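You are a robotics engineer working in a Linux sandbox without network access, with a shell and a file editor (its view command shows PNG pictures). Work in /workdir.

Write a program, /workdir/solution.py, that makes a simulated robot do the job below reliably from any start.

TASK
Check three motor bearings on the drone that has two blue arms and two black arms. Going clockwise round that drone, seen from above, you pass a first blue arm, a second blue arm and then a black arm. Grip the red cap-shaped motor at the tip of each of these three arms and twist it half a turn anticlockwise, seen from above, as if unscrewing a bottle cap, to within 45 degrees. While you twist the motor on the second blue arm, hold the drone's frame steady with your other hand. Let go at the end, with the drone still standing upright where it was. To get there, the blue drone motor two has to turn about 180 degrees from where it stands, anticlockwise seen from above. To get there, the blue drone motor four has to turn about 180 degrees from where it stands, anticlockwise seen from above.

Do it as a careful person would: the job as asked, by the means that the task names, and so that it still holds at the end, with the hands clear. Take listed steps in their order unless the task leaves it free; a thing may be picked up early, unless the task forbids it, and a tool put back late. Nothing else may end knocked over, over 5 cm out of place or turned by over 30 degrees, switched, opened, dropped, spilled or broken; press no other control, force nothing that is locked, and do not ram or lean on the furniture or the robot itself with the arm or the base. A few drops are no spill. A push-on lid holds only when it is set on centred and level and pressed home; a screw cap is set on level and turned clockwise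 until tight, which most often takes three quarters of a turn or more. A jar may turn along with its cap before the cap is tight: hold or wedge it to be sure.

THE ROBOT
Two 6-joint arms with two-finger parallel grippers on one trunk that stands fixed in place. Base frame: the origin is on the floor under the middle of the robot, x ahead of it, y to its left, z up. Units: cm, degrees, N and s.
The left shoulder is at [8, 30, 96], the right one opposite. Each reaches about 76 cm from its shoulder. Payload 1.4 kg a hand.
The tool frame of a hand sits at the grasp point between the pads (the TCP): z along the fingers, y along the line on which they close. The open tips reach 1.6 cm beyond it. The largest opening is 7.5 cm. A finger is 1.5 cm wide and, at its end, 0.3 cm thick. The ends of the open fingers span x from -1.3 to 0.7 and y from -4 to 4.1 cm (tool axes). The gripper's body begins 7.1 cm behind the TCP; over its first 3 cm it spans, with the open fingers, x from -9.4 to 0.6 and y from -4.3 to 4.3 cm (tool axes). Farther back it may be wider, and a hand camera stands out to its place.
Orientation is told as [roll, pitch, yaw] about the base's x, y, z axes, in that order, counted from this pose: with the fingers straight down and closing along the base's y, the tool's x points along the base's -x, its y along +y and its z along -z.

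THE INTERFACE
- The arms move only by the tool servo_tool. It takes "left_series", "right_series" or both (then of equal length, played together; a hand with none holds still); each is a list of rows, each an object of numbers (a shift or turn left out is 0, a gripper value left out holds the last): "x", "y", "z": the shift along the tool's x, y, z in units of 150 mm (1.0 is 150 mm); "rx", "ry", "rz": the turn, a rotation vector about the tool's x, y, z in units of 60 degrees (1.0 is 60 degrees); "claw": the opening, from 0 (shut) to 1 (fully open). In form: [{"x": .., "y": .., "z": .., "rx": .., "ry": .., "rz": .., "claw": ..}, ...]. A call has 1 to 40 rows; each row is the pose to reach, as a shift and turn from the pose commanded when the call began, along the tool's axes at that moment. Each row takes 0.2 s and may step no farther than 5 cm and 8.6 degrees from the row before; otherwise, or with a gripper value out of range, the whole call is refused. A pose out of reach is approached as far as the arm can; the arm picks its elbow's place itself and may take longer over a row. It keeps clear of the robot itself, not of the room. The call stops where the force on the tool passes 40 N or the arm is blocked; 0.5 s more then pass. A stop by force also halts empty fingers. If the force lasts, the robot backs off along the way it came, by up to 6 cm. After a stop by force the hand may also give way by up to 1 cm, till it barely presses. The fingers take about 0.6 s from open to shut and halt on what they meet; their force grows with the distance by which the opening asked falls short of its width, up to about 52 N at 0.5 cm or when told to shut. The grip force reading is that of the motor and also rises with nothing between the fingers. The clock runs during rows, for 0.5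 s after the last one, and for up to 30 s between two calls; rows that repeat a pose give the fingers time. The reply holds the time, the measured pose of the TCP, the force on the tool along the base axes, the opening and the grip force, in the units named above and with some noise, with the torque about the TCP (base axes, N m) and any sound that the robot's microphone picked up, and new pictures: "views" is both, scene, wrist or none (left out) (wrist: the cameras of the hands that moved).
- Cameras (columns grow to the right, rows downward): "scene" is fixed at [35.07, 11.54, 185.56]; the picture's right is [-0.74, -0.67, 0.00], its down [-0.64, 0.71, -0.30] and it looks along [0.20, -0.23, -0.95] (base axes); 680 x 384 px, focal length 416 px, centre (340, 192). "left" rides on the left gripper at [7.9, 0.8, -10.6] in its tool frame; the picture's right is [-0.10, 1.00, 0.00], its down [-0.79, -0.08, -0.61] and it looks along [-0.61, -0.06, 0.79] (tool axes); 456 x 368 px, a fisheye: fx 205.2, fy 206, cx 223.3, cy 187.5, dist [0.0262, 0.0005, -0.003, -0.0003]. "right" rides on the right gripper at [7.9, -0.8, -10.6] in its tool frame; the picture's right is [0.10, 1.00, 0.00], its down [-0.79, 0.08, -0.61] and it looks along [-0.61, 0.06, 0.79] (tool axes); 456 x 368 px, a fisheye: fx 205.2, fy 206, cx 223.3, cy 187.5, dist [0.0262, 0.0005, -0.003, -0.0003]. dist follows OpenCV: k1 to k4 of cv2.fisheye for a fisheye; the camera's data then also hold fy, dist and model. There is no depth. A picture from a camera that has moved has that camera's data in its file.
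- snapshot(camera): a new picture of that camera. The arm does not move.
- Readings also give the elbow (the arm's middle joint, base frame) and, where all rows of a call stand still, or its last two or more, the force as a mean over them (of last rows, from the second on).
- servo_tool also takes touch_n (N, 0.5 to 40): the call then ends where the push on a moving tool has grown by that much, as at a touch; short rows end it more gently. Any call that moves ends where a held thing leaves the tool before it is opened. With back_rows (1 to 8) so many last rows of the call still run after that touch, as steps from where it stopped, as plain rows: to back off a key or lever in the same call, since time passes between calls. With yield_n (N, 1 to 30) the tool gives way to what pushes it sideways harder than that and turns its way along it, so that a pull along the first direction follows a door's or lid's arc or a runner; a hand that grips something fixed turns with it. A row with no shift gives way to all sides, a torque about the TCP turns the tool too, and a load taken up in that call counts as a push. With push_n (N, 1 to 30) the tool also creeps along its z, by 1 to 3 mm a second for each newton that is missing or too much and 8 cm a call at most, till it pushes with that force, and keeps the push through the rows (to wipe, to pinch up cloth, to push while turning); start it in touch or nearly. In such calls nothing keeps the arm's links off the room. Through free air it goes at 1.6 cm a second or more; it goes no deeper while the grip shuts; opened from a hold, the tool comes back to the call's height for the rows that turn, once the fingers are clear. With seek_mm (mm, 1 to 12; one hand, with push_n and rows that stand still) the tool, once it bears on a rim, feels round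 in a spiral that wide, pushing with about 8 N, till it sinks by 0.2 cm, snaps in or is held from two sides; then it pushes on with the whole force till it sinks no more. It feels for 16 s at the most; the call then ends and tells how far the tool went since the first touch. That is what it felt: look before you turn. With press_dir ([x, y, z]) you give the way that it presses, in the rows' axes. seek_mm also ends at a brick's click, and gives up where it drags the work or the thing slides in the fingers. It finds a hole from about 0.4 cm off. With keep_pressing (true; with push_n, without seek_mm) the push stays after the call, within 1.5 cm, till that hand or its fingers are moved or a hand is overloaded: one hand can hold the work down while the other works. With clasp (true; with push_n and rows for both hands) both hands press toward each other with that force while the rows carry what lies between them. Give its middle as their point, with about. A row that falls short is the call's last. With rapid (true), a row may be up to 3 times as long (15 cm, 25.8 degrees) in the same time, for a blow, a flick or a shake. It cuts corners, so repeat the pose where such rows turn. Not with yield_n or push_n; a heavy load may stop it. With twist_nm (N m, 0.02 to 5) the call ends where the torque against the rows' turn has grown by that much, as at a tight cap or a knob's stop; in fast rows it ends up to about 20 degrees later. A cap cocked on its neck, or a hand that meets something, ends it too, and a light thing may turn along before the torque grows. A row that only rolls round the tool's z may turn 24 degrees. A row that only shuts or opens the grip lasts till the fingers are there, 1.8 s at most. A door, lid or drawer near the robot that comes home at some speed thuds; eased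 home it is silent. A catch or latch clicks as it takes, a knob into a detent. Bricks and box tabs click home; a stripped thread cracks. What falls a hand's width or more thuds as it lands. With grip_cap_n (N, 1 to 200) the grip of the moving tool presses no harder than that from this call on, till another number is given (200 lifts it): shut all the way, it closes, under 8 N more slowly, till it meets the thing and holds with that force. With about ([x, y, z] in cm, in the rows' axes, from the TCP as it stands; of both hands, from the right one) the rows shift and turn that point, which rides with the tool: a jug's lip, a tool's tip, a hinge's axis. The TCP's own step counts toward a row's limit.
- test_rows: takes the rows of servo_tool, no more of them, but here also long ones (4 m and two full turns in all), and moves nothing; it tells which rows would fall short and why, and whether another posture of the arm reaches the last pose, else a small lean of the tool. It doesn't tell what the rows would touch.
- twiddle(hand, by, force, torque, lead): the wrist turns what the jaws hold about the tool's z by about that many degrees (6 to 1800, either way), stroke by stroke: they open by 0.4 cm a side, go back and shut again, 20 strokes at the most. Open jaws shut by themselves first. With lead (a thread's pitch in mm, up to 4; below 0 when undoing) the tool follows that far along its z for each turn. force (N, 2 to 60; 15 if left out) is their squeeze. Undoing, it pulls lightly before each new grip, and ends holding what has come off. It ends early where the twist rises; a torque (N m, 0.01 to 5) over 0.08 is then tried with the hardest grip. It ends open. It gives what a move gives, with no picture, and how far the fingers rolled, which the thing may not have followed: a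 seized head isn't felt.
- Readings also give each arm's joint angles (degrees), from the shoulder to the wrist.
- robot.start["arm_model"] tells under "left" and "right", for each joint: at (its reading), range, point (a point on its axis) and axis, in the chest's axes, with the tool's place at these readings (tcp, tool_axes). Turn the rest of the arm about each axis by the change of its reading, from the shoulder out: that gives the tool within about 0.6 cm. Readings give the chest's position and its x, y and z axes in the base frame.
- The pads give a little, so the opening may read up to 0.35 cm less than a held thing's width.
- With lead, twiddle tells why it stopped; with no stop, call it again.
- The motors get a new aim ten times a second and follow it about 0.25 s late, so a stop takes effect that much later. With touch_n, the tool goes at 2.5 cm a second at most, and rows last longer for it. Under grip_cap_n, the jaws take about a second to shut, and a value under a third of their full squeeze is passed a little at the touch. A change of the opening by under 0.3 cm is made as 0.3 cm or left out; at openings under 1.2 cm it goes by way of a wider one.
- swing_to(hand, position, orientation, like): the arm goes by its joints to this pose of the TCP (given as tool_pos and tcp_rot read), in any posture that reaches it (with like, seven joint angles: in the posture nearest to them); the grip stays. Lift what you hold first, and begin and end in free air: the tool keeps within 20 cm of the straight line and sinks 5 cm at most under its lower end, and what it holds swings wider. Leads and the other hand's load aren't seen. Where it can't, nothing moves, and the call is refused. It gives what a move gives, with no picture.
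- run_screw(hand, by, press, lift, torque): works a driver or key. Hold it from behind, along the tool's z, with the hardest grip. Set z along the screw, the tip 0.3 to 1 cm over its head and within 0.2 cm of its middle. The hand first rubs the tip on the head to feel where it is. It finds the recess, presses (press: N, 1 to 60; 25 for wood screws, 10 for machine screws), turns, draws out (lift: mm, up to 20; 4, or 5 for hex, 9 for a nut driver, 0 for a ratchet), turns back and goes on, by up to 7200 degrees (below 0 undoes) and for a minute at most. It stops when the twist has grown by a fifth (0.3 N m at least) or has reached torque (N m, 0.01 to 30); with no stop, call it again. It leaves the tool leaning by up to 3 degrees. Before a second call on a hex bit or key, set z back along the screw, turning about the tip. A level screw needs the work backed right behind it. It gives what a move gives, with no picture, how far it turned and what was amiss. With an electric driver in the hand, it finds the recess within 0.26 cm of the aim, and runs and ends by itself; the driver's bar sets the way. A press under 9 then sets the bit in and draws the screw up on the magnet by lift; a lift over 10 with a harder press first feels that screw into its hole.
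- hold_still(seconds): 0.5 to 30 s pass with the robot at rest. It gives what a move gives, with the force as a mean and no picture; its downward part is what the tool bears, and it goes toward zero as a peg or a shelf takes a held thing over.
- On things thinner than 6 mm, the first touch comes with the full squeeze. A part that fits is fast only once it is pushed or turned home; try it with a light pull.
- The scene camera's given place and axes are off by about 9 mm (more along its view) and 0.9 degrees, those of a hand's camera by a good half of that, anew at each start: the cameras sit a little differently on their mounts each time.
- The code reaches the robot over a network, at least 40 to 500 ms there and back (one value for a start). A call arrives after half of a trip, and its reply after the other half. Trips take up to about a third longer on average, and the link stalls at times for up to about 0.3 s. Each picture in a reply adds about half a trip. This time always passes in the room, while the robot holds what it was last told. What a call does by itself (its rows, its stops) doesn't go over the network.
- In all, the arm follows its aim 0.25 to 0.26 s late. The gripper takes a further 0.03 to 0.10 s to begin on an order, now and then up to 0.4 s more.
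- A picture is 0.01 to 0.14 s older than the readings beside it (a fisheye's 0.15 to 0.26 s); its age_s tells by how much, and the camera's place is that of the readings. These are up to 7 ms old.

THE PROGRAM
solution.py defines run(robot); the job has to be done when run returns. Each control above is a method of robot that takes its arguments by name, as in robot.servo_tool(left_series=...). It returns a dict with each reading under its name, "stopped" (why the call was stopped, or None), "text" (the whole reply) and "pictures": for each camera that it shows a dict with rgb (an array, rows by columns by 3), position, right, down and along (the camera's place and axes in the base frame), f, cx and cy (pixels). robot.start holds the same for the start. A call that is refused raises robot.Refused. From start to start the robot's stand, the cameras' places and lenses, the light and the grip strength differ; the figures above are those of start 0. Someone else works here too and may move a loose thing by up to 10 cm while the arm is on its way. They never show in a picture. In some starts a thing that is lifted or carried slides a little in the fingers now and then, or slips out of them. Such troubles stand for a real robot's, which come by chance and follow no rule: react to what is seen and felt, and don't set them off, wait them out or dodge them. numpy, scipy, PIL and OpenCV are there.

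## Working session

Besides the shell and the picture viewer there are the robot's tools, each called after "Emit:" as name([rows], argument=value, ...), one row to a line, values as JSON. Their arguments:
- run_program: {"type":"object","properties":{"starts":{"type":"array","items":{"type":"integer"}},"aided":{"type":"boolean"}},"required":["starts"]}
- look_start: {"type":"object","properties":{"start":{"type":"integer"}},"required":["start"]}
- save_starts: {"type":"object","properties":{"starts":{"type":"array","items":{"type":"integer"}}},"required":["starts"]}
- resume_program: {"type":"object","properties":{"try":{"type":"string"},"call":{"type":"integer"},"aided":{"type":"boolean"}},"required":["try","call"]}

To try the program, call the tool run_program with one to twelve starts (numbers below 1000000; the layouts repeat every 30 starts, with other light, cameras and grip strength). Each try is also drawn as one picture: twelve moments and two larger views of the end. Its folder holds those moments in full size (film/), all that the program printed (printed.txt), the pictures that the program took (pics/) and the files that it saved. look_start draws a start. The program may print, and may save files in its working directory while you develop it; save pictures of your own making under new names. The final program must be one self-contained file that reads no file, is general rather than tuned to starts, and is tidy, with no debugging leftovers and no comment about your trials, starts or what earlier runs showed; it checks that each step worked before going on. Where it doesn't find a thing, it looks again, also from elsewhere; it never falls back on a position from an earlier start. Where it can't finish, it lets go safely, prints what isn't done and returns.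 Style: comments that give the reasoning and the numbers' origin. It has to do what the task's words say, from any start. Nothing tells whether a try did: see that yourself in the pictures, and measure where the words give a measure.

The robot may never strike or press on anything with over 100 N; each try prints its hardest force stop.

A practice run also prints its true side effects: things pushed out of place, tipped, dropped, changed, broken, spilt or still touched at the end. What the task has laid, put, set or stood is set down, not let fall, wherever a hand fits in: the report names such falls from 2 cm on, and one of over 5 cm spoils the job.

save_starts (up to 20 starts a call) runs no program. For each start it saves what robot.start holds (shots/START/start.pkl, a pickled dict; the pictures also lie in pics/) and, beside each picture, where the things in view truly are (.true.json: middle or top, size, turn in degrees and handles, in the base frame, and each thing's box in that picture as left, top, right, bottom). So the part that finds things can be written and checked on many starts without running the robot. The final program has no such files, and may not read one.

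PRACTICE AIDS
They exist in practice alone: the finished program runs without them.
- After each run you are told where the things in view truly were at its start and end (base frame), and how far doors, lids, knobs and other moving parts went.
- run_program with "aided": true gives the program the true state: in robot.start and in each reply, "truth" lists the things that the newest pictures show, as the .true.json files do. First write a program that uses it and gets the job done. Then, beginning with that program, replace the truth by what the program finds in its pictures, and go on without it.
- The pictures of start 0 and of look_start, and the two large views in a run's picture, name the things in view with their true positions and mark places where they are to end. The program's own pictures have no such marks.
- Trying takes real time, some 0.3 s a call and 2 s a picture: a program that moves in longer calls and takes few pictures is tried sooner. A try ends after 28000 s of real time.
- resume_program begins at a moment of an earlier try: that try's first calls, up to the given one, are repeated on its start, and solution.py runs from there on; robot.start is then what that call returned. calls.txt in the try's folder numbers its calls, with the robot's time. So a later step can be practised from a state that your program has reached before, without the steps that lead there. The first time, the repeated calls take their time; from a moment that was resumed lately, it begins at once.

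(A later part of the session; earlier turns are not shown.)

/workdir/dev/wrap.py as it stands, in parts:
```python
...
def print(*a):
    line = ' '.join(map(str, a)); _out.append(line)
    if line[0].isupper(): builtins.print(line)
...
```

View /workdir/runs/024_start782554/film.png

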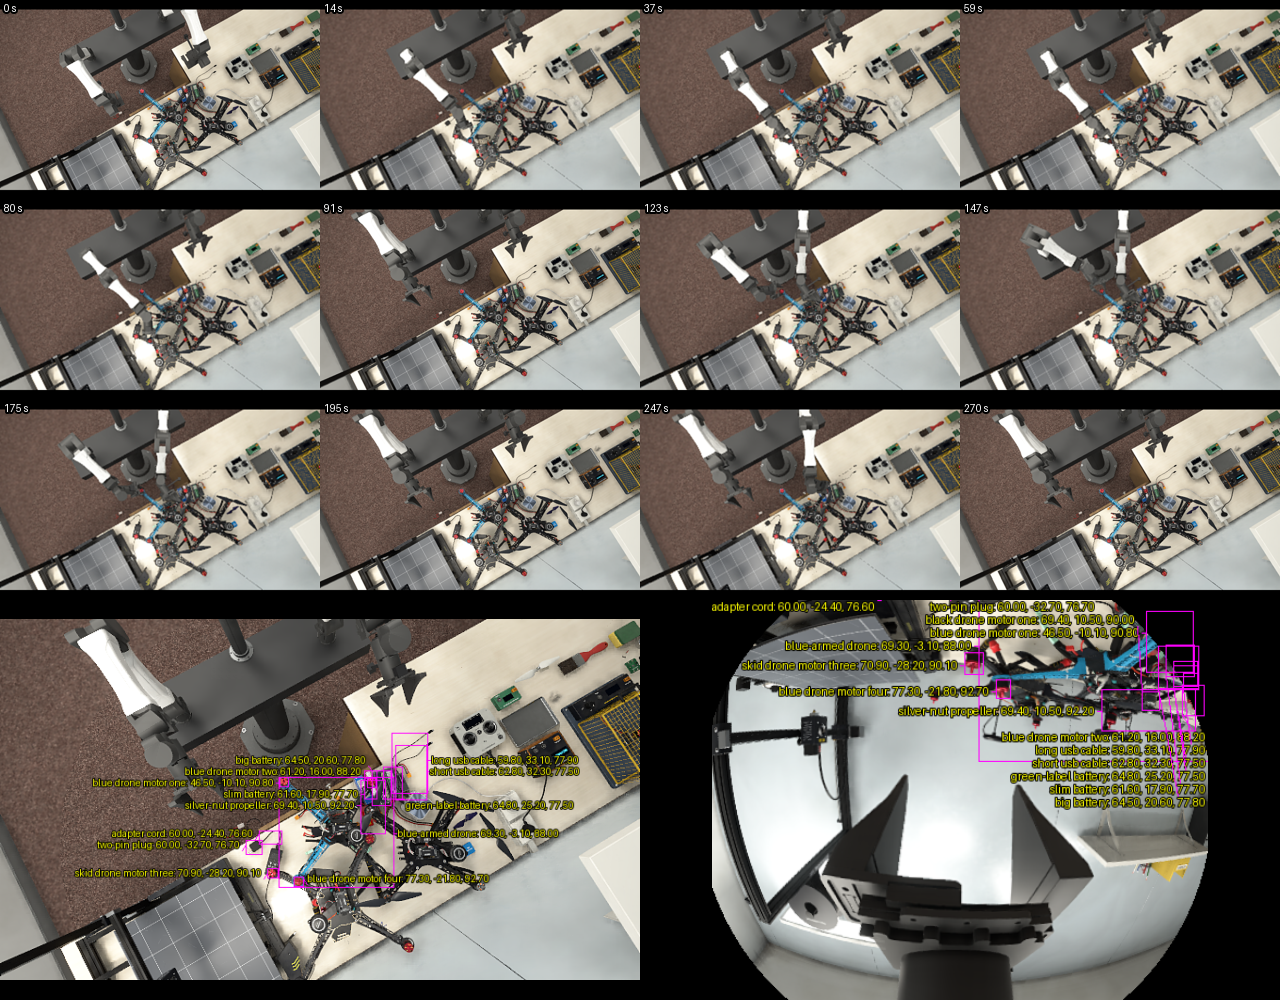

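Emit:
run_program(starts=[806710,613064,643539,571950,603646,103142,260953,995569,78248,582814,46111,619006])

```text
start 806710: the program ran to its end; ended at 283 s after 161 calls; force stops 0; side effects: none; picture: runs/025_start806710/film.png
truly, at the start (base frame, cm): blue-armed drone middle [64.4, -7.8, 88.0], turned -90.0 degrees; blue drone motor one middle [41.7, -15.1, 90.8], turned to -0.0 degrees (shut 0.0, open 360.0); blue drone motor two middle [56.0, 11.2, 88.2], turned to 0.0 degrees (shut 0.0, open 360.0); blue drone motor four middle [72.7, -26.4, 92.7], turned to -0.0 degrees (shut 0.0, open 360.0); long usb cable middle [54.8, 28.1, 77.9]; adapter cord middle [55.0, -29.4, 76.6]; two-pin plug middle [55.0, -37.7, 76.7], turned -86.0 degrees; small battery red lead middle [56.5, 26.4, 76.4]; small battery black lead middle [56.9, 26.3, 76.5]; short usb cable middle [57.8, 27.3, 77.5]; long cable small plug middle [50.0, 43.9, 76.3], turned 0.0 degrees; grey battery plug middle [53.3, -17.6, 76.4], turned -177.0 degrees; short cable small plug middle [54.0, 40.9, 76.3], turned 0.0 degrees; small battery plug middle [60.5, 27.8, 76.4], turned -96.0 degrees; green-label battery middle [59.8, 20.2, 77.5], turned 168.0 degrees; grey battery black lead middle [53.8, -12.4, 76.6]
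truly, at the end (base frame, cm): blue-armed drone middle [64.0, -7.9, 88.0], turned -91.0 degrees; blue drone motor one middle [41.3, -15.0, 90.8], turned to 182.7 degrees (shut 0.0, open 360.0); blue drone motor two middle [55.8, 11.2, 88.2], turned to 172.9 degrees (shut 0.0, open 360.0); blue drone motor four middle [72.1, -26.6, 92.7], turned to 170.1 degrees (shut 0.0, open 360.0); skid drone motor three middle [65.9, -33.2, 90.1], turned to 0.0 degrees (shut 0.0, open 360.0); long usb cable middle [54.8, 28.1, 77.9]; adapter cord middle [55.0, -29.4, 76.6]; two-pin plug middle [55.0, -37.7, 76.7], turned -86.0 degrees; short usb cable middle [57.8, 27.3, 77.5]; grey battery plug middle [53.3, -17.6, 76.4], turned -177.0 degrees; small battery red lead middle [56.5, 26.4, 76.4]; small battery black lead middle [56.9, 26.3, 76.5]; short cable small plug middle [54.0, 40.9, 76.3], turned 0.0 degrees; mains adapter middle [63.4, -33.2, 77.5], turned 136.0 degrees; silver-nut propeller middle [64.4, 5.5, 92.2], turned -90.0 degrees; small battery plug middle [60.5, 27.8, 76.4], turned -96.0 degrees
truly, parts that move: blue drone motor one turns from 0 (shut) to 360 (open) degrees: -0 at the start, -0 to 182.7 on the way, 182.7 at the end; blue drone motor two turns from 0 (shut) to 360 (open) degrees: 0 at the start, -3.1 to 172.9 on the way, 172.9 at the end; blue drone motor four turns from 0 (shut) to 360 (open) degrees: -0 at the start, -3.7 to 170.1 on the way, 170.1 at the end; skid drone motor three turns from 0 (shut) to 360 (open) degrees: 0 at the start, 0 to 0 on the way, 0 at the end; skid drone motor one turns from 0 (shut) to 360 (open) degrees: 0 at the start, 0 to 0 on the way, 0 at the end; black drone motor one turns from 0 (shut) to 360 (open)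 degrees: -0 at the start, -0 to -0 on the way, -0 at the end; black drone motor two turns from 0 (shut) to 360 (open) degrees: -0 at the start, -0 to -0 on the way, -0 at the end
Motor on the first blue arm: turned by 180 degrees.
Motor on the second blue arm: turned by 181 degrees.
Motor on the black arm: turned by 178 degrees.

start 613064: the program ran to its end; ended at 301 s after 157 calls; force stops 0; side effects: none; picture: runs/025_start613064/film.png
truly, at the start (base frame, cm): blue-armed drone middle [64.4, -7.8, 88.0], turned -90.0 degrees; blue drone motor one middle [41.7, -15.1, 90.8], turned to -0.0 degrees (shut 0.0, open 360.0); blue drone motor two middle [56.0, 11.2, 88.2], turned to 0.0 degrees (shut 0.0, open 360.0); blue drone motor four middle [72.7, -26.4, 92.7], turned to -0.0 degrees (shut 0.0, open 360.0); long usb cable middle [54.8, 28.1, 77.9]; adapter cord middle [55.0, -29.4, 76.6]; two-pin plug middle [55.0, -37.7, 76.7], turned -86.0 degrees; small battery red lead middle [56.5, 26.4, 76.4]; small battery black lead middle [56.9, 26.3, 76.5]; short usb cable middle [57.8, 27.3, 77.5]; long cable small plug middle [50.0, 43.9, 76.3], turned 0.0 degrees; short cable small plug middle [54.0, 40.9, 76.3], turned 0.0 degrees; grey battery plug middle [53.3, -17.6, 76.4], turned -177.0 degrees; small battery plug middle [60.5, 27.8, 76.4], turned -96.0 degrees; green-label battery middle [59.8, 20.2, 77.5], turned 168.0 degrees; small battery middle [61.7, 23.7, 77.0], turned 174.0 degrees
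truly, at the end (base frame, cm): blue-armed drone middle [64.1, -8.1, 88.0], turned -92.0 degrees; blue drone motor one middle [41.2, -14.7, 90.8], turned to 185.9 degrees (shut 0.0, open 360.0); blue drone motor two middle [56.3, 11.1, 88.2], turned to 170.6 degrees (shut 0.0, open 360.0); blue drone motor four middle [71.8, -27.0, 92.7], turned to 171.8 degrees (shut 0.0, open 360.0); skid drone motor three middle [65.9, -33.3, 90.1], turned to 0.0 degrees (shut 0.0, open 360.0); long usb cable middle [54.8, 28.1, 77.9]; short usb cable middle [57.8, 27.3, 77.5]; small battery red lead middle [56.5, 26.4, 76.4]; small battery black lead middle [56.9, 26.3, 76.5]; adapter cord middle [55.0, -29.4, 76.6]; short cable small plug middle [54.0, 40.9, 76.3], turned 0.0 degrees; two-pin plug middle [55.0, -37.7, 76.7], turned -86.0 degrees; small battery plug middle [60.5, 27.8, 76.4], turned -96.0 degrees; green-label battery middle [59.8, 20.2, 77.5], turned 168.0 degrees; silver-nut propeller middle [64.4, 5.5, 92.2], turned -90.0 degrees; small battery middle [61.7, 23.7, 77.0], turned 174.0 degrees
truly, parts that move: blue drone motor one turns from 0 (shut) to 360 (open) degrees: -0 at the start, -0 to 185.9 on the way, 185.9 at the end; blue drone motor two turns from 0 (shut) to 360 (open) degrees: 0 at the start, -3.5 to 170.6 on the way, 170.6 at the end; blue drone motor four turns from 0 (shut) to 360 (open) degrees: -0 at the start, -0.4 to 171.8 on the way, 171.8 at the end; skid drone motor three turns from 0 (shut) to 360 (open) degrees: 0 at the start, 0 to 0 on the way, 0 at the end; black drone motor one turns from 0 (shut) to 360 (open) degrees: -0 at the start, -0 to -0 on the way, -0 at the end; skid drone motor one turns from 0 (shut) to 360 (open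) degrees: 0 at the start, 0 to 0 on the way, 0 at the end; black drone motor two turns from 0 (shut) to 360 (open) degrees: -0 at the start, -0 to -0 on the way, -0 at the end
Motor on the first blue arm: turned by 177 degrees.
Motor on the second blue arm: turned by 180 degrees.
Motor on the black arm: turned by 180 degrees.

start 643539: the program ran to its end; ended at 264 s after 163 calls; force stops 0; side effects: none; picture: runs/025_start643539/film.png
truly, at the start (base frame, cm): blue-armed drone middle [64.4, 2.2, 88.0], turned -90.0 degrees; blue drone motor one middle [41.7, -5.1, 90.8], turned to -0.0 degrees (shut 0.0, open 360.0); blue drone motor two middle [56.0, 21.2, 88.2], turned to 0.0 degrees (shut 0.0, open 360.0); blue drone motor four middle [72.7, -16.4, 92.7], turned to -0.0 degrees (shut 0.0, open 360.0); two-pin plug middle [55.0, -27.7, 76.7], turned -86.0 degrees; long usb cable middle [54.8, 38.1, 77.9]; slim battery middle [56.6, 22.9, 77.7], turned 168.0 degrees; small battery red lead middle [56.5, 36.4, 76.4]; small battery black lead middle [56.9, 36.3, 76.5]; adapter cord middle [55.0, -19.4, 76.6]; short usb cable middle [57.8, 37.3, 77.5]; green-label battery middle [59.8, 30.2, 77.5], turned 168.0 degrees; big battery middle [59.5, 25.6, 77.8], turned 162.0 degrees; blue battery middle [57.0, 19.4, 77.3], turned 176.0 degrees; small battery middle [61.7, 33.7, 77.0], turned 174.0 degrees; small battery plug middle [60.5, 37.8, 76.4], turned -96.0 degrees
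truly, at the end (base frame, cm): blue-armed drone middle [64.4, 2.2, 88.0], turned -89.0 degrees; blue drone motor one middle [41.8, -5.5, 90.8], turned to 181.3 degrees (shut 0.0, open 360.0); blue drone motor two middle [55.7, 21.1, 88.2], turned to 174.6 degrees (shut 0.0, open 360.0); blue drone motor four middle [73.0, -16.3, 92.7], turned to 168.7 degrees (shut 0.0, open 360.0); skid drone motor three middle [65.9, -23.2, 90.1], turned to 0.0 degrees (shut 0.0, open 360.0); silver-nut propeller middle [64.4, 15.5, 92.2], turned -90.0 degrees; black drone motor one middle [64.4, 15.5, 90.0], turned to -0.0 degrees (shut 0.0, open 360.0); two-pin plug middle [55.0, -27.7, 76.7], turned -86.0 degrees; long usb cable middle [54.8, 38.1, 77.9]; slim battery middle [56.6, 22.9, 77.7], turned 168.0 degrees; adapter cord middle [55.0, -19.4, 76.6]; big battery middle [59.5, 25.6, 77.8], turned 162.0 degrees; short usb cable middle [57.8, 37.3, 77.5]; green-label battery middle [59.8, 30.2, 77.5], turned 168.0 degrees; small battery red lead middle [56.5, 36.4, 76.4]; small battery black lead middle [56.9, 36.3, 76.5]
truly, parts that move: blue drone motor one turns from 0 (shut) to 360 (open) degrees: -0 at the start, -0 to 181.3 on the way, 181.3 at the end; blue drone motor two turns from 0 (shut) to 360 (open) degrees: 0 at the start, -0.2 to 174.6 on the way, 174.6 at the end; blue drone motor four turns from 0 (shut) to 360 (open) degrees: -0 at the start, -0.4 to 168.7 on the way, 168.7 at the end; skid drone motor three turns from 0 (shut) to 360 (open) degrees: 0 at the start, 0 to 0 on the way, 0 at the end; printer power key slides from 0 (shut) to 2 (open) mm: -0 at the start, -0 to -0 on the way, -0 at the end; black drone motor one turns from 0 (shut) to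 360 (open) degrees: -0 at the start, -0 to -0 on the way, -0 at the end; printer preheat key slides from 0 (shut) to 2 (open) mm: -0 at the start, -0 to -0 on the way, -0 at the end; skid drone motor one turns from 0 (shut) to 360 (open) degrees: 0 at the start, 0 to 0 on the way, 0 at the end
Motor on the first blue arm: turned by 180 degrees.
Motor on the second blue arm: turned by 181 degrees.
Motor on the black arm: turned by 178 degrees.

start 571950: the program ran to its end; ended at 247 s after 151 calls; force stops 0; side effects: none; picture: runs/025_start571950/film.png
truly, at the start (base frame, cm): blue-armed drone middle [69.4, -2.8, 88.0], turned -90.0 degrees; blue drone motor one middle [46.7, -10.1, 90.8], turned to -0.0 degrees (shut 0.0, open 360.0); blue drone motor two middle [61.0, 16.2, 88.2], turned to 0.0 degrees (shut 0.0, open 360.0); blue drone motor four middle [77.7, -21.4, 92.7], turned to -0.0 degrees (shut 0.0, open 360.0); long usb cable middle [59.8, 33.1, 77.9]; two-pin plug middle [60.0, -32.7, 76.7], turned -86.0 degrees; adapter cord middle [60.0, -24.4, 76.6]; small battery red lead middle [61.5, 31.4, 76.4]; small battery black lead middle [61.9, 31.3, 76.5]; short usb cable middle [62.8, 32.3, 77.5]; slim battery middle [61.6, 17.9, 77.7], turned 168.0 degrees; long cable small plug middle [55.0, 48.9, 76.3], turned 0.0 degrees; green-label battery middle [64.8, 25.2, 77.5], turned 168.0 degrees; grey battery plug middle [58.3, -12.6, 76.4], turned -177.0 degrees; big battery middle [64.5, 20.6, 77.8], turned 162.0 degrees; small battery plug middle [65.5, 32.8, 76.4], turned -96.0 degrees
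truly, at the end (base frame, cm): blue-armed drone middle [69.4, -2.5, 88.0], turned -90.0 degrees; blue drone motor one middle [46.7, -9.8, 90.8], turned to 185.8 degrees (shut 0.0, open 360.0); blue drone motor two middle [61.1, 16.5, 88.2], turned to 172.1 degrees (shut 0.0, open 360.0); blue drone motor four middle [77.7, -21.2, 92.7], turned to 168.5 degrees (shut 0.0, open 360.0); skid drone motor three middle [70.9, -28.2, 90.1], turned to 0.0 degrees (shut 0.0, open 360.0); two-pin plug middle [60.0, -32.7, 76.7], turned -86.0 degrees; adapter cord middle [60.0, -24.4, 76.6]; long usb cable middle [59.8, 33.1, 77.9]; silver-nut propeller middle [69.4, 10.5, 92.2], turned -90.0 degrees; short usb cable middle [62.8, 32.3, 77.5]; small battery red lead middle [61.5, 31.4, 76.4]; small battery black lead middle [61.9, 31.3, 76.5]; black drone motor one middle [69.4, 10.5, 90.0], turned to -0.0 degrees (shut 0.0, open 360.0); mains adapter middle [68.4, -28.2, 77.5], turned 136.0 degrees; slim battery middle [61.6, 17.9, 77.7], turned 168.0 degrees; green-label battery middle [64.8, 25.2, 77.5], turned 168.0 degrees
truly, parts that move: blue drone motor one turns from 0 (shut) to 360 (open) degrees: -0 at the start, -0 to 185.9 on the way, 185.8 at the end; blue drone motor two turns from 0 (shut) to 360 (open) degrees: 0 at the start, -2 to 172.1 on the way, 172.1 at the end; blue drone motor four turns from 0 (shut) to 360 (open) degrees: -0 at the start, -0.3 to 168.5 on the way, 168.5 at the end; skid drone motor three turns from 0 (shut) to 360 (open) degrees: 0 at the start, 0 to 0 on the way, 0 at the end; printer power key slides from 0 (shut) to 2 (open) mm: -0 at the start, -0 to -0 on the way, -0 at the end; black drone motor one turns from 0 (shut) to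 360 (open) degrees: -0 at the start, -0 to -0 on the way, -0 at the end; skid drone motor one turns from 0 (shut) to 360 (open) degrees: 0 at the start, 0 to 0 on the way, 0 at the end; black drone motor two turns from 0 (shut) to 360 (open) degrees: -0 at the start, -0 to -0 on the way, -0 at the end
Motor on the first blue arm: turned by 180 degrees.
Motor on the second blue arm: turned by 181 degrees.
Motor on the black arm: turned by 179 degrees.

start 603646: the program ran to its end; ended at 331 s after 181 calls; force stops 0; side effects: none; picture: runs/025_start603646/film.png
truly, at the start (base frame, cm): blue-armed drone middle [69.4, -2.8, 88.0], turned -90.0 degrees; blue drone motor one middle [46.7, -10.1, 90.8], turned to -0.0 degrees (shut 0.0, open 360.0); blue drone motor two middle [61.0, 16.2, 88.2], turned to 0.0 degrees (shut 0.0, open 360.0); blue drone motor four middle [77.7, -21.4, 92.7], turned to -0.0 degrees (shut 0.0, open 360.0); long usb cable middle [59.8, 33.1, 77.9]; two-pin plug middle [60.0, -32.7, 76.7], turned -86.0 degrees; adapter cord middle [60.0, -24.4, 76.6]; small battery red lead middle [61.5, 31.4, 76.4]; small battery black lead middle [61.9, 31.3, 76.5]; short usb cable middle [62.8, 32.3, 77.5]; long cable small plug middle [55.0, 48.9, 76.3], turned 0.0 degrees; slim battery middle [61.6, 17.9, 77.7], turned 168.0 degrees; short cable small plug middle [59.0, 45.9, 76.3], turned 0.0 degrees; green-label battery middle [64.8, 25.2, 77.5], turned 168.0 degrees; small battery plug middle [65.5, 32.8, 76.4], turned -96.0 degrees; grey battery plug middle [58.3, -12.6, 76.4], turned -177.0 degrees
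truly, at the end (base frame, cm): blue-armed drone middle [69.7, -2.9, 88.0], turned -89.0 degrees; blue drone motor one middle [47.2, -10.6, 90.8], turned to 195.8 degrees (shut 0.0, open 360.0); blue drone motor two middle [61.0, 16.0, 88.2], turned to 181.5 degrees (shut 0.0, open 360.0); blue drone motor four middle [78.3, -21.3, 92.7], turned to 159.5 degrees (shut 0.0, open 360.0); skid drone motor three middle [70.9, -28.2, 90.1], turned to 0.0 degrees (shut 0.0, open 360.0); long usb cable middle [59.8, 33.1, 77.9]; short usb cable middle [62.8, 32.3, 77.5]; small battery red lead middle [61.5, 31.4, 76.4]; small battery black lead middle [61.9, 31.3, 76.5]; silver-nut propeller middle [69.5, 10.4, 92.2], turned -90.0 degrees; two-pin plug middle [60.0, -32.7, 76.7], turned -86.0 degrees; black drone motor one middle [69.5, 10.4, 90.0], turned to -0.0 degrees (shut 0.0, open 360.0); green-label battery middle [64.8, 25.2, 77.5], turned 168.0 degrees; slim battery middle [61.6, 17.9, 77.7], turned 168.0 degrees; adapter cord middle [60.0, -24.4, 76.6]; big battery middle [64.5, 20.6, 77.8], turned 162.0 degrees
truly, parts that move: blue drone motor one turns from 0 (shut) to 360 (open) degrees: -0 at the start, -0 to 195.8 on the way, 195.8 at the end; blue drone motor two turns from 0 (shut) to 360 (open) degrees: 0 at the start, 0 to 181.5 on the way, 181.5 at the end; blue drone motor four turns from 0 (shut) to 360 (open) degrees: -0 at the start, -5.7 to 159.5 on the way, 159.5 at the end; skid drone motor three turns from 0 (shut) to 360 (open) degrees: 0 at the start, 0 to 0 on the way, 0 at the end; black drone motor one turns from 0 (shut) to 360 (open) degrees: -0 at the start, -0 to -0 on the way, -0 at the end; skid drone motor one turns from 0 (shut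) to 360 (open) degrees: 0 at the start, 0 to 0 on the way, 0 at the end; black drone motor two turns from 0 (shut) to 360 (open) degrees: -0 at the start, -0 to -0 on the way, -0 at the end
The right camera does not make out its fingertips; its given place is used.
Looking again, as the right arm stopped (stopped in row 1 (right hand): the held thing left the tool; the commanded pose is now the measured one).
Motor on the first blue arm: turned by 180 degrees.
Motor on the second blue arm: turned by 181 degrees.
Motor on the black arm: turned by 181 degrees.

start 103142: the program ran to its end; ended at 257 s after 157 calls; force stops 0; side effects: none; picture: runs/025_start103142/film.png
truly, at the start (base frame, cm): blue-armed drone middle [64.4, -7.8, 88.0], turned -90.0 degrees; blue drone motor one middle [41.7, -15.1, 90.8], turned to -0.0 degrees (shut 0.0, open 360.0); blue drone motor two middle [56.0, 11.2, 88.2], turned to 0.0 degrees (shut 0.0, open 360.0); blue drone motor four middle [72.7, -26.4, 92.7], turned to -0.0 degrees (shut 0.0, open 360.0); long usb cable middle [54.8, 28.1, 77.9]; adapter cord middle [55.0, -29.4, 76.6]; two-pin plug middle [55.0, -37.7, 76.7], turned -86.0 degrees; small battery red lead middle [56.5, 26.4, 76.4]; small battery black lead middle [56.9, 26.3, 76.5]; short usb cable middle [57.8, 27.3, 77.5]; long cable small plug middle [50.0, 43.9, 76.3], turned 0.0 degrees; short cable small plug middle [54.0, 40.9, 76.3], turned 0.0 degrees; grey battery plug middle [53.3, -17.6, 76.4], turned -177.0 degrees; small battery plug middle [60.5, 27.8, 76.4], turned -96.0 degrees; green-label battery middle [59.8, 20.2, 77.5], turned 168.0 degrees; small battery middle [61.7, 23.7, 77.0], turned 174.0 degrees
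truly, at the end (base frame, cm): blue-armed drone middle [64.3, -8.0, 88.0], turned -91.0 degrees; blue drone motor one middle [41.4, -14.7, 90.8], turned to 183.8 degrees (shut 0.0, open 360.0); blue drone motor two middle [56.4, 11.2, 88.2], turned to 178.9 degrees (shut 0.0, open 360.0); blue drone motor four middle [72.1, -26.8, 92.7], turned to 164.0 degrees (shut 0.0, open 360.0); skid drone motor three middle [65.9, -33.2, 90.1], turned to 0.0 degrees (shut 0.0, open 360.0); long usb cable middle [54.8, 28.1, 77.9]; short usb cable middle [57.8, 27.3, 77.5]; small battery red lead middle [56.5, 26.4, 76.4]; small battery black lead middle [56.9, 26.3, 76.5]; adapter cord middle [55.0, -29.4, 76.6]; two-pin plug middle [55.0, -37.7, 76.7], turned -86.0 degrees; small battery plug middle [60.5, 27.8, 76.4], turned -96.0 degrees; green-label battery middle [59.8, 20.2, 77.5], turned 168.0 degrees; small battery middle [61.7, 23.7, 77.0], turned 174.0 degrees; silver-nut propeller middle [64.4, 5.5, 92.2], turned -90.0 degrees; grey battery plug middle [53.3, -17.6, 76.4], turned -177.0 degrees
truly, parts that move: blue drone motor one turns from 0 (shut) to 360 (open) degrees: -0 at the start, -0 to 183.8 on the way, 183.8 at the end; blue drone motor two turns from 0 (shut) to 360 (open) degrees: 0 at the start, -0.1 to 178.9 on the way, 178.9 at the end; blue drone motor four turns from 0 (shut) to 360 (open) degrees: -0 at the start, -0.6 to 164 on the way, 164 at the end; skid drone motor three turns from 0 (shut) to 360 (open) degrees: 0 at the start, 0 to 0 on the way, 0 at the end; skid drone motor one turns from 0 (shut) to 360 (open) degrees: 0 at the start, 0 to 0 on the way, 0 at the end; black drone motor two turns from 0 (shut) to 360 (open) degrees: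 -0 at the start, -0 to -0 on the way, -0 at the end; black drone motor one turns from 0 (shut) to 360 (open) degrees: -0 at the start, -0 to -0 on the way, -0 at the end
Motor on the first blue arm: turned by 180 degrees.
Motor on the second blue arm: turned by 181 degrees.
Motor on the black arm: turned by 180 degrees.

start 260953: the program ran to its end; ended at 255 s after 149 calls; force stops 0; side effects: none; picture: runs/025_start260953/film.png
truly, at the start (base frame, cm): blue-armed drone middle [64.4, 2.2, 88.0], turned -90.0 degrees; blue drone motor one middle [41.7, -5.1, 90.8], turned to -0.0 degrees (shut 0.0, open 360.0); blue drone motor two middle [56.0, 21.2, 88.2], turned to 0.0 degrees (shut 0.0, open 360.0); blue drone motor four middle [72.7, -16.4, 92.7], turned to -0.0 degrees (shut 0.0, open 360.0); two-pin plug middle [55.0, -27.7, 76.7], turned -86.0 degrees; long usb cable middle [54.8, 38.1, 77.9]; slim battery middle [56.6, 22.9, 77.7], turned 168.0 degrees; small battery red lead middle [56.5, 36.4, 76.4]; small battery black lead middle [56.9, 36.3, 76.5]; adapter cord middle [55.0, -19.4, 76.6]; short usb cable middle [57.8, 37.3, 77.5]; green-label battery middle [59.8, 30.2, 77.5], turned 168.0 degrees; big battery middle [59.5, 25.6, 77.8], turned 162.0 degrees; blue battery middle [57.0, 19.4, 77.3], turned 176.0 degrees; small battery middle [61.7, 33.7, 77.0], turned 174.0 degrees; small battery plug middle [60.5, 37.8, 76.4], turned -96.0 degrees
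truly, at the end (base frame, cm): blue-armed drone middle [64.5, 2.3, 88.0], turned -90.0 degrees; blue drone motor one middle [41.9, -5.1, 90.8], turned to 181.6 degrees (shut 0.0, open 360.0); blue drone motor two middle [56.1, 21.3, 88.2], turned to 176.9 degrees (shut 0.0, open 360.0); blue drone motor four middle [72.9, -16.3, 92.7], turned to 167.1 degrees (shut 0.0, open 360.0); skid drone motor three middle [65.9, -23.2, 90.1], turned to 0.0 degrees (shut 0.0, open 360.0); silver-nut propeller middle [64.4, 15.5, 92.2], turned -90.0 degrees; black drone motor one middle [64.4, 15.5, 90.0], turned to -0.0 degrees (shut 0.0, open 360.0); two-pin plug middle [55.0, -27.7, 76.7], turned -86.0 degrees; long usb cable middle [54.8, 38.1, 77.9]; slim battery middle [56.6, 22.9, 77.7], turned 168.0 degrees; big battery middle [59.5, 25.6, 77.8], turned 162.0 degrees; short usb cable middle [57.8, 37.3, 77.5]; green-label battery middle [59.8, 30.2, 77.5], turned 168.0 degrees; adapter cord middle [55.0, -19.4, 76.6]; small battery red lead middle [56.5, 36.4, 76.4]; small battery black lead middle [56.9, 36.3, 76.5]
truly, parts that move: blue drone motor one turns from 0 (shut) to 360 (open) degrees: -0 at the start, -0 to 181.6 on the way, 181.6 at the end; blue drone motor two turns from 0 (shut) to 360 (open) degrees: 0 at the start, -0.2 to 176.9 on the way, 176.9 at the end; blue drone motor four turns from 0 (shut) to 360 (open) degrees: -0 at the start, -1 to 167.1 on the way, 167.1 at the end; skid drone motor three turns from 0 (shut) to 360 (open) degrees: 0 at the start, 0 to 0 on the way, 0 at the end; printer power key slides from 0 (shut) to 2 (open) mm: -0 at the start, -0 to -0 on the way, -0 at the end; black drone motor one turns from 0 (shut) to 360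 (open) degrees: -0 at the start, -0 to -0 on the way, -0 at the end; printer preheat key slides from 0 (shut) to 2 (open) mm: -0 at the start, -0 to -0 on the way, -0 at the end; skid drone motor one turns from 0 (shut) to 360 (open) degrees: 0 at the start, 0 to 0 on the way, 0 at the end
Motor on the first blue arm: turned by 180 degrees.
Motor on the second blue arm: turned by 180 degrees.
Motor on the black arm: turned by 179 degrees.

start 995569: the program ran to its end; ended at 242 s after 157 calls; force stops 0; side effects: none; picture: runs/025_start995569/film.png
truly, at the start (base frame, cm): blue-armed drone middle [64.4, -2.8, 88.0], turned -90.0 degrees; blue drone motor one middle [41.7, -10.1, 90.8], turned to -0.0 degrees (shut 0.0, open 360.0); blue drone motor two middle [56.0, 16.2, 88.2], turned to 0.0 degrees (shut 0.0, open 360.0); blue drone motor four middle [72.7, -21.4, 92.7], turned to -0.0 degrees (shut 0.0, open 360.0); long usb cable middle [54.8, 33.1, 77.9]; two-pin plug middle [55.0, -32.7, 76.7], turned -86.0 degrees; adapter cord middle [55.0, -24.4, 76.6]; small battery red lead middle [56.5, 31.4, 76.4]; small battery black lead middle [56.9, 31.3, 76.5]; short usb cable middle [57.8, 32.3, 77.5]; green-label battery middle [59.8, 25.2, 77.5], turned 168.0 degrees; slim battery middle [56.6, 17.9, 77.7], turned 168.0 degrees; small battery plug middle [60.5, 32.8, 76.4], turned -96.0 degrees; big battery middle [59.5, 20.6, 77.8], turned 162.0 degrees; short cable small plug middle [54.0, 45.9, 76.3], turned 0.0 degrees; small battery middle [61.7, 28.7, 77.0], turned 174.0 degrees
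truly, at the end (base frame, cm): blue-armed drone middle [64.6, -2.8, 88.0], turned -91.0 degrees; blue drone motor one middle [41.8, -9.7, 90.8], turned to 183.2 degrees (shut 0.0, open 360.0); blue drone motor two middle [56.5, 16.3, 88.2], turned to 184.2 degrees (shut 0.0, open 360.0); blue drone motor four middle [72.6, -21.5, 92.7], turned to 171.2 degrees (shut 0.0, open 360.0); skid drone motor three middle [65.9, -28.2, 90.1], turned to 0.0 degrees (shut 0.0, open 360.0); long usb cable middle [54.8, 33.1, 77.9]; silver-nut propeller middle [64.4, 10.5, 92.2], turned -90.0 degrees; two-pin plug middle [55.0, -32.7, 76.7], turned -86.0 degrees; short usb cable middle [57.8, 32.3, 77.5]; black drone motor one middle [64.4, 10.5, 90.0], turned to -0.0 degrees (shut 0.0, open 360.0); small battery red lead middle [56.5, 31.4, 76.4]; adapter cord middle [55.0, -24.4, 76.6]; small battery black lead middle [56.9, 31.3, 76.5]; green-label battery middle [59.8, 25.2, 77.5], turned 168.0 degrees; slim battery middle [56.6, 17.9, 77.7], turned 168.0 degrees; big battery middle [59.5, 20.6, 77.8], turned 162.0 degrees
truly, parts that move: blue drone motor one turns from 0 (shut) to 360 (open) degrees: -0 at the start, -0 to 183.2 on the way, 183.2 at the end; blue drone motor two turns from 0 (shut) to 360 (open) degrees: 0 at the start, -0.2 to 184.2 on the way, 184.2 at the end; blue drone motor four turns from 0 (shut) to 360 (open) degrees: -0 at the start, -1 to 171.2 on the way, 171.2 at the end; skid drone motor three turns from 0 (shut) to 360 (open) degrees: 0 at the start, 0 to 0 on the way, 0 at the end; black drone motor one turns from 0 (shut) to 360 (open) degrees: -0 at the start, -0 to -0 on the way, -0 at the end; skid drone motor one turns from 0 (shut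) to 360 (open) degrees: 0 at the start, 0 to 0 on the way, 0 at the end; black drone motor two turns from 0 (shut) to 360 (open) degrees: -0 at the start, -0 to -0 on the way, -0 at the end
Motor on the first blue arm: turned by 180 degrees.
Motor on the second blue arm: turned by 180 degrees.
Motor on the black arm: turned by 180 degrees.

start 78248: the program ran to its end; ended at 250 s after 163 calls; force stops 0; side effects: none; picture: runs/025_start78248/film.png
truly, at the start (base frame, cm): blue-armed drone middle [69.4, -2.8, 88.0], turned -90.0 degrees; blue drone motor one middle [46.7, -10.1, 90.8], turned to -0.0 degrees (shut 0.0, open 360.0); blue drone motor two middle [61.0, 16.2, 88.2], turned to 0.0 degrees (shut 0.0, open 360.0); blue drone motor four middle [77.7, -21.4, 92.7], turned to -0.0 degrees (shut 0.0, open 360.0); long usb cable middle [59.8, 33.1, 77.9]; two-pin plug middle [60.0, -32.7, 76.7], turned -86.0 degrees; adapter cord middle [60.0, -24.4, 76.6]; small battery red lead middle [61.5, 31.4, 76.4]; small battery black lead middle [61.9, 31.3, 76.5]; short usb cable middle [62.8, 32.3, 77.5]; slim battery middle [61.6, 17.9, 77.7], turned 168.0 degrees; long cable small plug middle [55.0, 48.9, 76.3], turned 0.0 degrees; green-label battery middle [64.8, 25.2, 77.5], turned 168.0 degrees; short cable small plug middle [59.0, 45.9, 76.3], turned 0.0 degrees; grey battery plug middle [58.3, -12.6, 76.4], turned -177.0 degrees; big battery middle [64.5, 20.6, 77.8], turned 162.0 degrees
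truly, at the end (base frame, cm): blue-armed drone middle [69.4, -2.9, 88.0], turned -90.0 degrees; blue drone motor one middle [46.7, -10.1, 90.8], turned to 179.2 degrees (shut 0.0, open 360.0); blue drone motor two middle [61.1, 16.1, 88.2], turned to 177.6 degrees (shut 0.0, open 360.0); blue drone motor four middle [77.6, -21.6, 92.7], turned to 170.7 degrees (shut 0.0, open 360.0); skid drone motor three middle [70.9, -28.2, 90.1], turned to 0.0 degrees (shut 0.0, open 360.0); long usb cable middle [59.8, 33.1, 77.9]; two-pin plug middle [60.0, -32.7, 76.7], turned -86.0 degrees; adapter cord middle [60.0, -24.4, 76.6]; short usb cable middle [62.8, 32.3, 77.5]; silver-nut propeller middle [69.4, 10.5, 92.2], turned -90.0 degrees; small battery red lead middle [61.5, 31.4, 76.4]; small battery black lead middle [61.9, 31.3, 76.5]; black drone motor one middle [69.4, 10.5, 90.0], turned to -0.0 degrees (shut 0.0, open 360.0); slim battery middle [61.6, 17.9, 77.7], turned 168.0 degrees; green-label battery middle [64.8, 25.2, 77.5], turned 168.0 degrees; big battery middle [64.5, 20.6, 77.8], turned 162.0 degrees
truly, parts that move: blue drone motor one turns from 0 (shut) to 360 (open) degrees: -0 at the start, -0 to 179.2 on the way, 179.2 at the end; blue drone motor two turns from 0 (shut) to 360 (open) degrees: 0 at the start, -0.8 to 177.6 on the way, 177.6 at the end; blue drone motor four turns from 0 (shut) to 360 (open) degrees: -0 at the start, -0.3 to 170.7 on the way, 170.7 at the end; skid drone motor three turns from 0 (shut) to 360 (open) degrees: 0 at the start, 0 to 0 on the way, 0 at the end; printer power key slides from 0 (shut) to 2 (open) mm: -0 at the start, -0 to -0 on the way, -0 at the end; black drone motor one turns from 0 (shut) to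 360 (open) degrees: -0 at the start, -0 to -0 on the way, -0 at the end; skid drone motor one turns from 0 (shut) to 360 (open) degrees: 0 at the start, 0 to 0 on the way, 0 at the end; black drone motor two turns from 0 (shut) to 360 (open) degrees: -0 at the start, -0 to -0 on the way, -0 at the end
Motor on the first blue arm: turned by 179 degrees.
Motor on the second blue arm: turned by 179 degrees.
Motor on the black arm: turned by 178 degrees.

start 582814: the program ran to its end; ended at 253 s after 163 calls; force stops 0; side effects: none; picture: runs/025_start582814/film.png
truly, at the start (base frame, cm): blue-armed drone middle [69.4, -2.8, 88.0], turned -90.0 degrees; blue drone motor one middle [46.7, -10.1, 90.8], turned to -0.0 degrees (shut 0.0, open 360.0); blue drone motor two middle [61.0, 16.2, 88.2], turned to 0.0 degrees (shut 0.0, open 360.0); blue drone motor four middle [77.7, -21.4, 92.7], turned to -0.0 degrees (shut 0.0, open 360.0); long usb cable middle [59.8, 33.1, 77.9]; two-pin plug middle [60.0, -32.7, 76.7], turned -86.0 degrees; adapter cord middle [60.0, -24.4, 76.6]; small battery red lead middle [61.5, 31.4, 76.4]; small battery black lead middle [61.9, 31.3, 76.5]; short usb cable middle [62.8, 32.3, 77.5]; slim battery middle [61.6, 17.9, 77.7], turned 168.0 degrees; long cable small plug middle [55.0, 48.9, 76.3], turned 0.0 degrees; green-label battery middle [64.8, 25.2, 77.5], turned 168.0 degrees; short cable small plug middle [59.0, 45.9, 76.3], turned 0.0 degrees; grey battery plug middle [58.3, -12.6, 76.4], turned -177.0 degrees; big battery middle [64.5, 20.6, 77.8], turned 162.0 degrees
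truly, at the end (base frame, cm): blue-armed drone middle [69.3, -2.9, 88.0], turned -91.0 degrees; blue drone motor one middle [46.5, -9.6, 90.8], turned to 185.5 degrees (shut 0.0, open 360.0); blue drone motor two middle [61.4, 16.3, 88.2], turned to 180.8 degrees (shut 0.0, open 360.0); blue drone motor four middle [77.2, -21.7, 92.7], turned to 172.8 degrees (shut 0.0, open 360.0); long usb cable middle [59.8, 33.1, 77.9]; skid drone motor three middle [70.9, -28.2, 90.1], turned to 0.0 degrees (shut 0.0, open 360.0); short usb cable middle [62.8, 32.3, 77.5]; small battery red lead middle [61.5, 31.4, 76.4]; small battery black lead middle [61.9, 31.3, 76.5]; silver-nut propeller middle [69.4, 10.5, 92.2], turned -90.0 degrees; green-label battery middle [64.8, 25.2, 77.5], turned 168.0 degrees; slim battery middle [61.6, 17.9, 77.7], turned 168.0 degrees; black drone motor one middle [69.4, 10.5, 90.0], turned to -0.0 degrees (shut 0.0, open 360.0); two-pin plug middle [60.0, -32.7, 76.7], turned -86.0 degrees; big battery middle [64.5, 20.6, 77.8], turned 162.0 degrees; adapter cord middle [60.0, -24.4, 76.6]
truly, parts that move: blue drone motor one turns from 0 (shut) to 360 (open) degrees: -0 at the start, -0 to 185.5 on the way, 185.5 at the end; blue drone motor two turns from 0 (shut) to 360 (open) degrees: 0 at the start, -0.8 to 180.8 on the way, 180.8 at the end; blue drone motor four turns from 0 (shut) to 360 (open) degrees: -0 at the start, -1.1 to 172.8 on the way, 172.8 at the end; skid drone motor three turns from 0 (shut) to 360 (open) degrees: 0 at the start, 0 to 0 on the way, 0 at the end; black drone motor one turns from 0 (shut) to 360 (open) degrees: -0 at the start, -0 to -0 on the way, -0 at the end; skid drone motor one turns from 0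 (shut) to 360 (open) degrees: 0 at the start, 0 to 0 on the way, 0 at the end; black drone motor two turns from 0 (shut) to 360 (open) degrees: -0 at the start, -0 to -0 on the way, -0 at the end
Motor on the first blue arm: turned by 180 degrees.
Motor on the second blue arm: turned by 180 degrees.
Motor on the black arm: turned by 180 degrees.

start 46111: the program ran to its end; ended at 261 s after 157 calls; force stops 0; side effects: none; picture: runs/025_start46111/film.png
truly, at the start (base frame, cm): blue-armed drone middle [64.4, 2.2, 88.0], turned -90.0 degrees; blue drone motor one middle [41.7, -5.1, 90.8], turned to -0.0 degrees (shut 0.0, open 360.0); blue drone motor two middle [56.0, 21.2, 88.2], turned to 0.0 degrees (shut 0.0, open 360.0); blue drone motor four middle [72.7, -16.4, 92.7], turned to -0.0 degrees (shut 0.0, open 360.0); two-pin plug middle [55.0, -27.7, 76.7], turned -86.0 degrees; long usb cable middle [54.8, 38.1, 77.9]; slim battery middle [56.6, 22.9, 77.7], turned 168.0 degrees; adapter cord middle [55.0, -19.4, 76.6]; small battery black lead middle [56.9, 36.3, 76.5]; short usb cable middle [57.8, 37.3, 77.5]; big battery middle [59.5, 25.6, 77.8], turned 162.0 degrees; green-label battery middle [59.8, 30.2, 77.5], turned 168.0 degrees; blue battery middle [57.0, 19.4, 77.3], turned 176.0 degrees; small battery middle [61.7, 33.7, 77.0], turned 174.0 degrees; small battery plug middle [60.5, 37.8, 76.4], turned -96.0 degrees; mains adapter middle [63.4, -23.2, 77.5], turned 136.0 degrees
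truly, at the end (base frame, cm): blue-armed drone middle [64.1, 2.0, 88.0], turned -90.0 degrees; blue drone motor one middle [41.5, -5.5, 90.8], turned to 182.0 degrees (shut 0.0, open 360.0); blue drone motor two middle [55.6, 20.9, 88.2], turned to 171.9 degrees (shut 0.0, open 360.0); blue drone motor four middle [72.6, -16.6, 92.7], turned to 172.1 degrees (shut 0.0, open 360.0); skid drone motor three middle [65.9, -23.2, 90.1], turned to 0.0 degrees (shut 0.0, open 360.0); silver-nut propeller middle [64.4, 15.5, 92.2], turned -90.0 degrees; black drone motor one middle [64.4, 15.5, 90.0], turned to -0.0 degrees (shut 0.0, open 360.0); two-pin plug middle [55.0, -27.7, 76.7], turned -86.0 degrees; long usb cable middle [54.8, 38.1, 77.9]; adapter cord middle [55.0, -19.4, 76.6]; slim battery middle [56.6, 22.9, 77.7], turned 168.0 degrees; big battery middle [59.5, 25.6, 77.8], turned 162.0 degrees; short usb cable middle [57.8, 37.3, 77.5]; green-label battery middle [59.8, 30.2, 77.5], turned 168.0 degrees; small battery red lead middle [56.5, 36.4, 76.4]; small battery black lead middle [56.9, 36.3, 76.5]
truly, parts that move: blue drone motor one turns from 0 (shut) to 360 (open) degrees: -0 at the start, -0 to 182 on the way, 182 at the end; blue drone motor two turns from 0 (shut) to 360 (open) degrees: 0 at the start, -2.3 to 171.9 on the way, 171.9 at the end; blue drone motor four turns from 0 (shut) to 360 (open) degrees: -0 at the start, -0.4 to 172.1 on the way, 172.1 at the end; skid drone motor three turns from 0 (shut) to 360 (open) degrees: 0 at the start, 0 to 0 on the way, 0 at the end; printer power key slides from 0 (shut) to 2 (open) mm: -0 at the start, -0 to -0 on the way, -0 at the end; black drone motor one turns from 0 (shut) to 360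 (open) degrees: -0 at the start, -0 to -0 on the way, -0 at the end; printer preheat key slides from 0 (shut) to 2 (open) mm: -0 at the start, -0 to -0 on the way, -0 at the end; skid drone motor one turns from 0 (shut) to 360 (open) degrees: 0 at the start, 0 to 0 on the way, 0 at the end
Motor on the first blue arm: turned by 178 degrees.
Motor on the second blue arm: turned by 179 degrees.
Motor on the black arm: turned by 177 degrees.

start 619006: the program ran to its end; ended at 258 s after 167 calls; force stops 0; side effects: none; picture: runs/025_start619006/film.png
truly, at the start (base frame, cm): blue-armed drone middle [69.4, -2.8, 88.0], turned -90.0 degrees; blue drone motor one middle [46.7, -10.1, 90.8], turned to -0.0 degrees (shut 0.0, open 360.0); blue drone motor two middle [61.0, 16.2, 88.2], turned to 0.0 degrees (shut 0.0, open 360.0); blue drone motor four middle [77.7, -21.4, 92.7], turned to -0.0 degrees (shut 0.0, open 360.0); long usb cable middle [59.8, 33.1, 77.9]; two-pin plug middle [60.0, -32.7, 76.7], turned -86.0 degrees; adapter cord middle [60.0, -24.4, 76.6]; small battery red lead middle [61.5, 31.4, 76.4]; small battery black lead middle [61.9, 31.3, 76.5]; short usb cable middle [62.8, 32.3, 77.5]; long cable small plug middle [55.0, 48.9, 76.3], turned 0.0 degrees; slim battery middle [61.6, 17.9, 77.7], turned 168.0 degrees; short cable small plug middle [59.0, 45.9, 76.3], turned 0.0 degrees; green-label battery middle [64.8, 25.2, 77.5], turned 168.0 degrees; grey battery plug middle [58.3, -12.6, 76.4], turned -177.0 degrees; small battery plug middle [65.5, 32.8, 76.4], turned -96.0 degrees
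truly, at the end (base frame, cm): blue-armed drone middle [69.3, -2.8, 88.0], turned -91.0 degrees; blue drone motor one middle [46.5, -9.7, 90.8], turned to 182.8 degrees (shut 0.0, open 360.0); blue drone motor two middle [61.3, 16.3, 88.2], turned to 179.9 degrees (shut 0.0, open 360.0); blue drone motor four middle [77.2, -21.5, 92.7], turned to 171.1 degrees (shut 0.0, open 360.0); skid drone motor three middle [70.9, -28.2, 90.1], turned to 0.0 degrees (shut 0.0, open 360.0); long usb cable middle [59.8, 33.1, 77.9]; short usb cable middle [62.8, 32.3, 77.5]; small battery red lead middle [61.5, 31.4, 76.4]; small battery black lead middle [61.9, 31.3, 76.5]; silver-nut propeller middle [69.4, 10.5, 92.2], turned -90.0 degrees; black drone motor one middle [69.4, 10.5, 90.0], turned to -0.0 degrees (shut 0.0, open 360.0); two-pin plug middle [60.0, -32.7, 76.7], turned -86.0 degrees; slim battery middle [61.6, 17.9, 77.7], turned 168.0 degrees; green-label battery middle [64.8, 25.2, 77.5], turned 168.0 degrees; adapter cord middle [60.0, -24.4, 76.6]; big battery middle [64.5, 20.6, 77.8], turned 162.0 degrees
truly, parts that move: blue drone motor one turns from 0 (shut) to 360 (open) degrees: -0 at the start, -0 to 182.8 on the way, 182.8 at the end; blue drone motor two turns from 0 (shut) to 360 (open) degrees: 0 at the start, -0.7 to 179.9 on the way, 179.9 at the end; blue drone motor four turns from 0 (shut) to 360 (open) degrees: -0 at the start, -0.5 to 171.1 on the way, 171.1 at the end; skid drone motor three turns from 0 (shut) to 360 (open) degrees: 0 at the start, 0 to 0 on the way, 0 at the end; black drone motor one turns from 0 (shut) to 360 (open) degrees: -0 at the start, -0 to -0 on the way, -0 at the end; skid drone motor one turns from 0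 (shut) to 360 (open) degrees: 0 at the start, 0 to 0 on the way, 0 at the end; black drone motor two turns from 0 (shut) to 360 (open) degrees: -0 at the start, -0 to -0 on the way, -0 at the end
Motor on the first blue arm: turned by 180 degrees.
Motor on the second blue arm: turned by 179 degrees.
Motor on the black arm: turned by 180 degrees.
```

```bash
cd /workdir; cmp solution.py dev/final_v3.py && echo same; ls runs/025_start603646/pics | grep png | head -14; cat runs/025_start603646/calls.txt | awk '{printf "%s:%s:%s ",$1,$2,substr($4,1,3)}'; echo; python3 - <<'E'
from PIL import Image
import glob
fs=sorted(glob.glob('runs/025_start603646/pics/*_right.png'))[1:5]
print(fs)
W=Image.new('RGB',(456*2,368*2))
for i,f in enumerate(fs): W.paste(Image.open(f).convert('RGB'),(456*(i%2),368*(i//2)))
W.save('dev/calib603646.png')
E
```

```text
same
000_left.png
000_right.png
000_scene.png
002_left.png
005_right.png
007_right.png
010_right.png
012_right.png
013_scene.png
015_right.png
018_right.png
020_right.png
023_right.png
025_right.png
1:3.7:ser 2:4.0:sna 3:8.1:ser 4:8.4:sna 5:10.6:ser 6:10.9:sna 7:13.6:ser 8:14.0:sna 9:16.1:ser 10:16.4:sna 11:16.8:sna 12:20.3:ser 13:20.6:sna 14:22.4:ser 15:22.7:sna 16:25.9:ser 17:26.2:sna 18:29.6:ser 19:29.9:sna 20:31.6:ser 21:31.9:sna 22:33.3:ser 23:33.7:sna 24:36.7:ser 25:39.7:ser 26:41.5:ser 27:41.8:sna 28:45.1:ser 29:45.5:sna 30:46.9:ser 31:47.1:sna 32:48.5:ser 33:48.8:sna 34:52.1:ser 35:55.0:ser 36:56.9:ser 37:57.2:sna 38:60.5:ser 39:60.8:sna 40:62.2:ser 41:62.5:sna 42:63.9:ser 43:64.3:sna 44:67.5:ser 45:70.5:ser 46:72.3:ser 47:72.6:sna 48:76.0:ser 49:76.3:sna 50:77.8:ser 51:78.1:sna 52:79.5:ser 53:79.8:sna 54:83.5:ser 55:85.9:ser 56:87.8:ser 57:89.9:ser 58:93.1:ser 59:93.3:sna 60:96.8:ser 61:97.1:sna 62:99.0:ser 63:99.3:sna 64:102.5:ser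 65:102.8:sna 66:106.2:ser 67:106.5:sna 68:108.1:ser 69:108.4:sna 70:109.8:ser 71:110.1:sna 72:113.3:ser 73:116.3:ser 74:117.8:ser 75:118.0:sna 76:121.3:ser 77:121.6:sna 78:123.0:ser 79:123.3:sna 80:124.7:ser 81:125.0:sna 82:128.2:ser 83:131.2:ser 84:133.4:ser 85:133.7:sna 86:136.9:ser 87:137.2:sna 88:140.4:ser 89:143.4:ser 90:145.7:ser 91:147.7:ser 92:149.7:ser 93:152.9:ser 94:153.2:sna 95:156.3:ser 96:156.7:sna 97:162.5:ser 98:162.8:sna 99:165.2:ser 100:165.4:sna 101:167.1:ser 102:167.4:sna 103:169.2:ser 104:169.5:sna 105:171.1:ser 106:171.4:sna 107:175.5:ser 108:178.5:ser 109:178.9:sna 110:180.9:ser 111:181.2:sna 112:185.7:ser 113:186.0:sna 114:191.2:ser 115:191.5:sna 116:193.1:ser 117:193.3:sna 118:196.5:ser 119:201.6:ser 120:203.0:ser 121:203.3:sna 122:208.6:ser 123:208.9:sna 124:212.0:ser 125:217.3:ser 126:218.7:ser 127:219.0:sna 128:224.2:ser 129:224.5:sna 130:227.5:ser 131:232.5:ser 132:233.9:ser 133:236.1:ser 134:238.1:ser 135:241.2:ser 136:242.8:ser 137:244.3:ser 138:249.8:ser 139:252.6:ser 140:252.9:sna 141:256.1:ser 142:256.4:sna 143:258.6:ser 144:258.9:sna 145:262.5:ser 146:262.8:sna 147:267.0:ser 148:267.4:sna 149:268.8:ser 150:269.1:sna 151:270.5:ser 152:270.8:sna 153:273.9:ser 154:277.9:ser 155:279.4:ser 156:279.7:sna 157:283.9:ser 158:284.2:sna 159:285.6:ser 160:286.0:sna 161:289.1:ser 162:293.2:ser 163:294.6:ser 164:294.9:sna 165:299.3:ser 166:299.6:sna 167:301.0:ser 168:301.3:sna 169:304.2:ser 170:308.5:ser 171:309.9:ser 172:310.2:sna 173:314.6:ser 174:315.0:sna 175:318.1:ser 176:322.2:ser 177:323.6:ser 178:325.4:ser 179:327.4:ser 180:330.2:ser 181:330.5:sna 
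['runs/025_start603646/pics/005_right.png', 'runs/025_start603646/pics/007_right.png', 'runs/025_start603646/pics/010_right.png', 'runs/025_start603646/pics/012_right.png']
```

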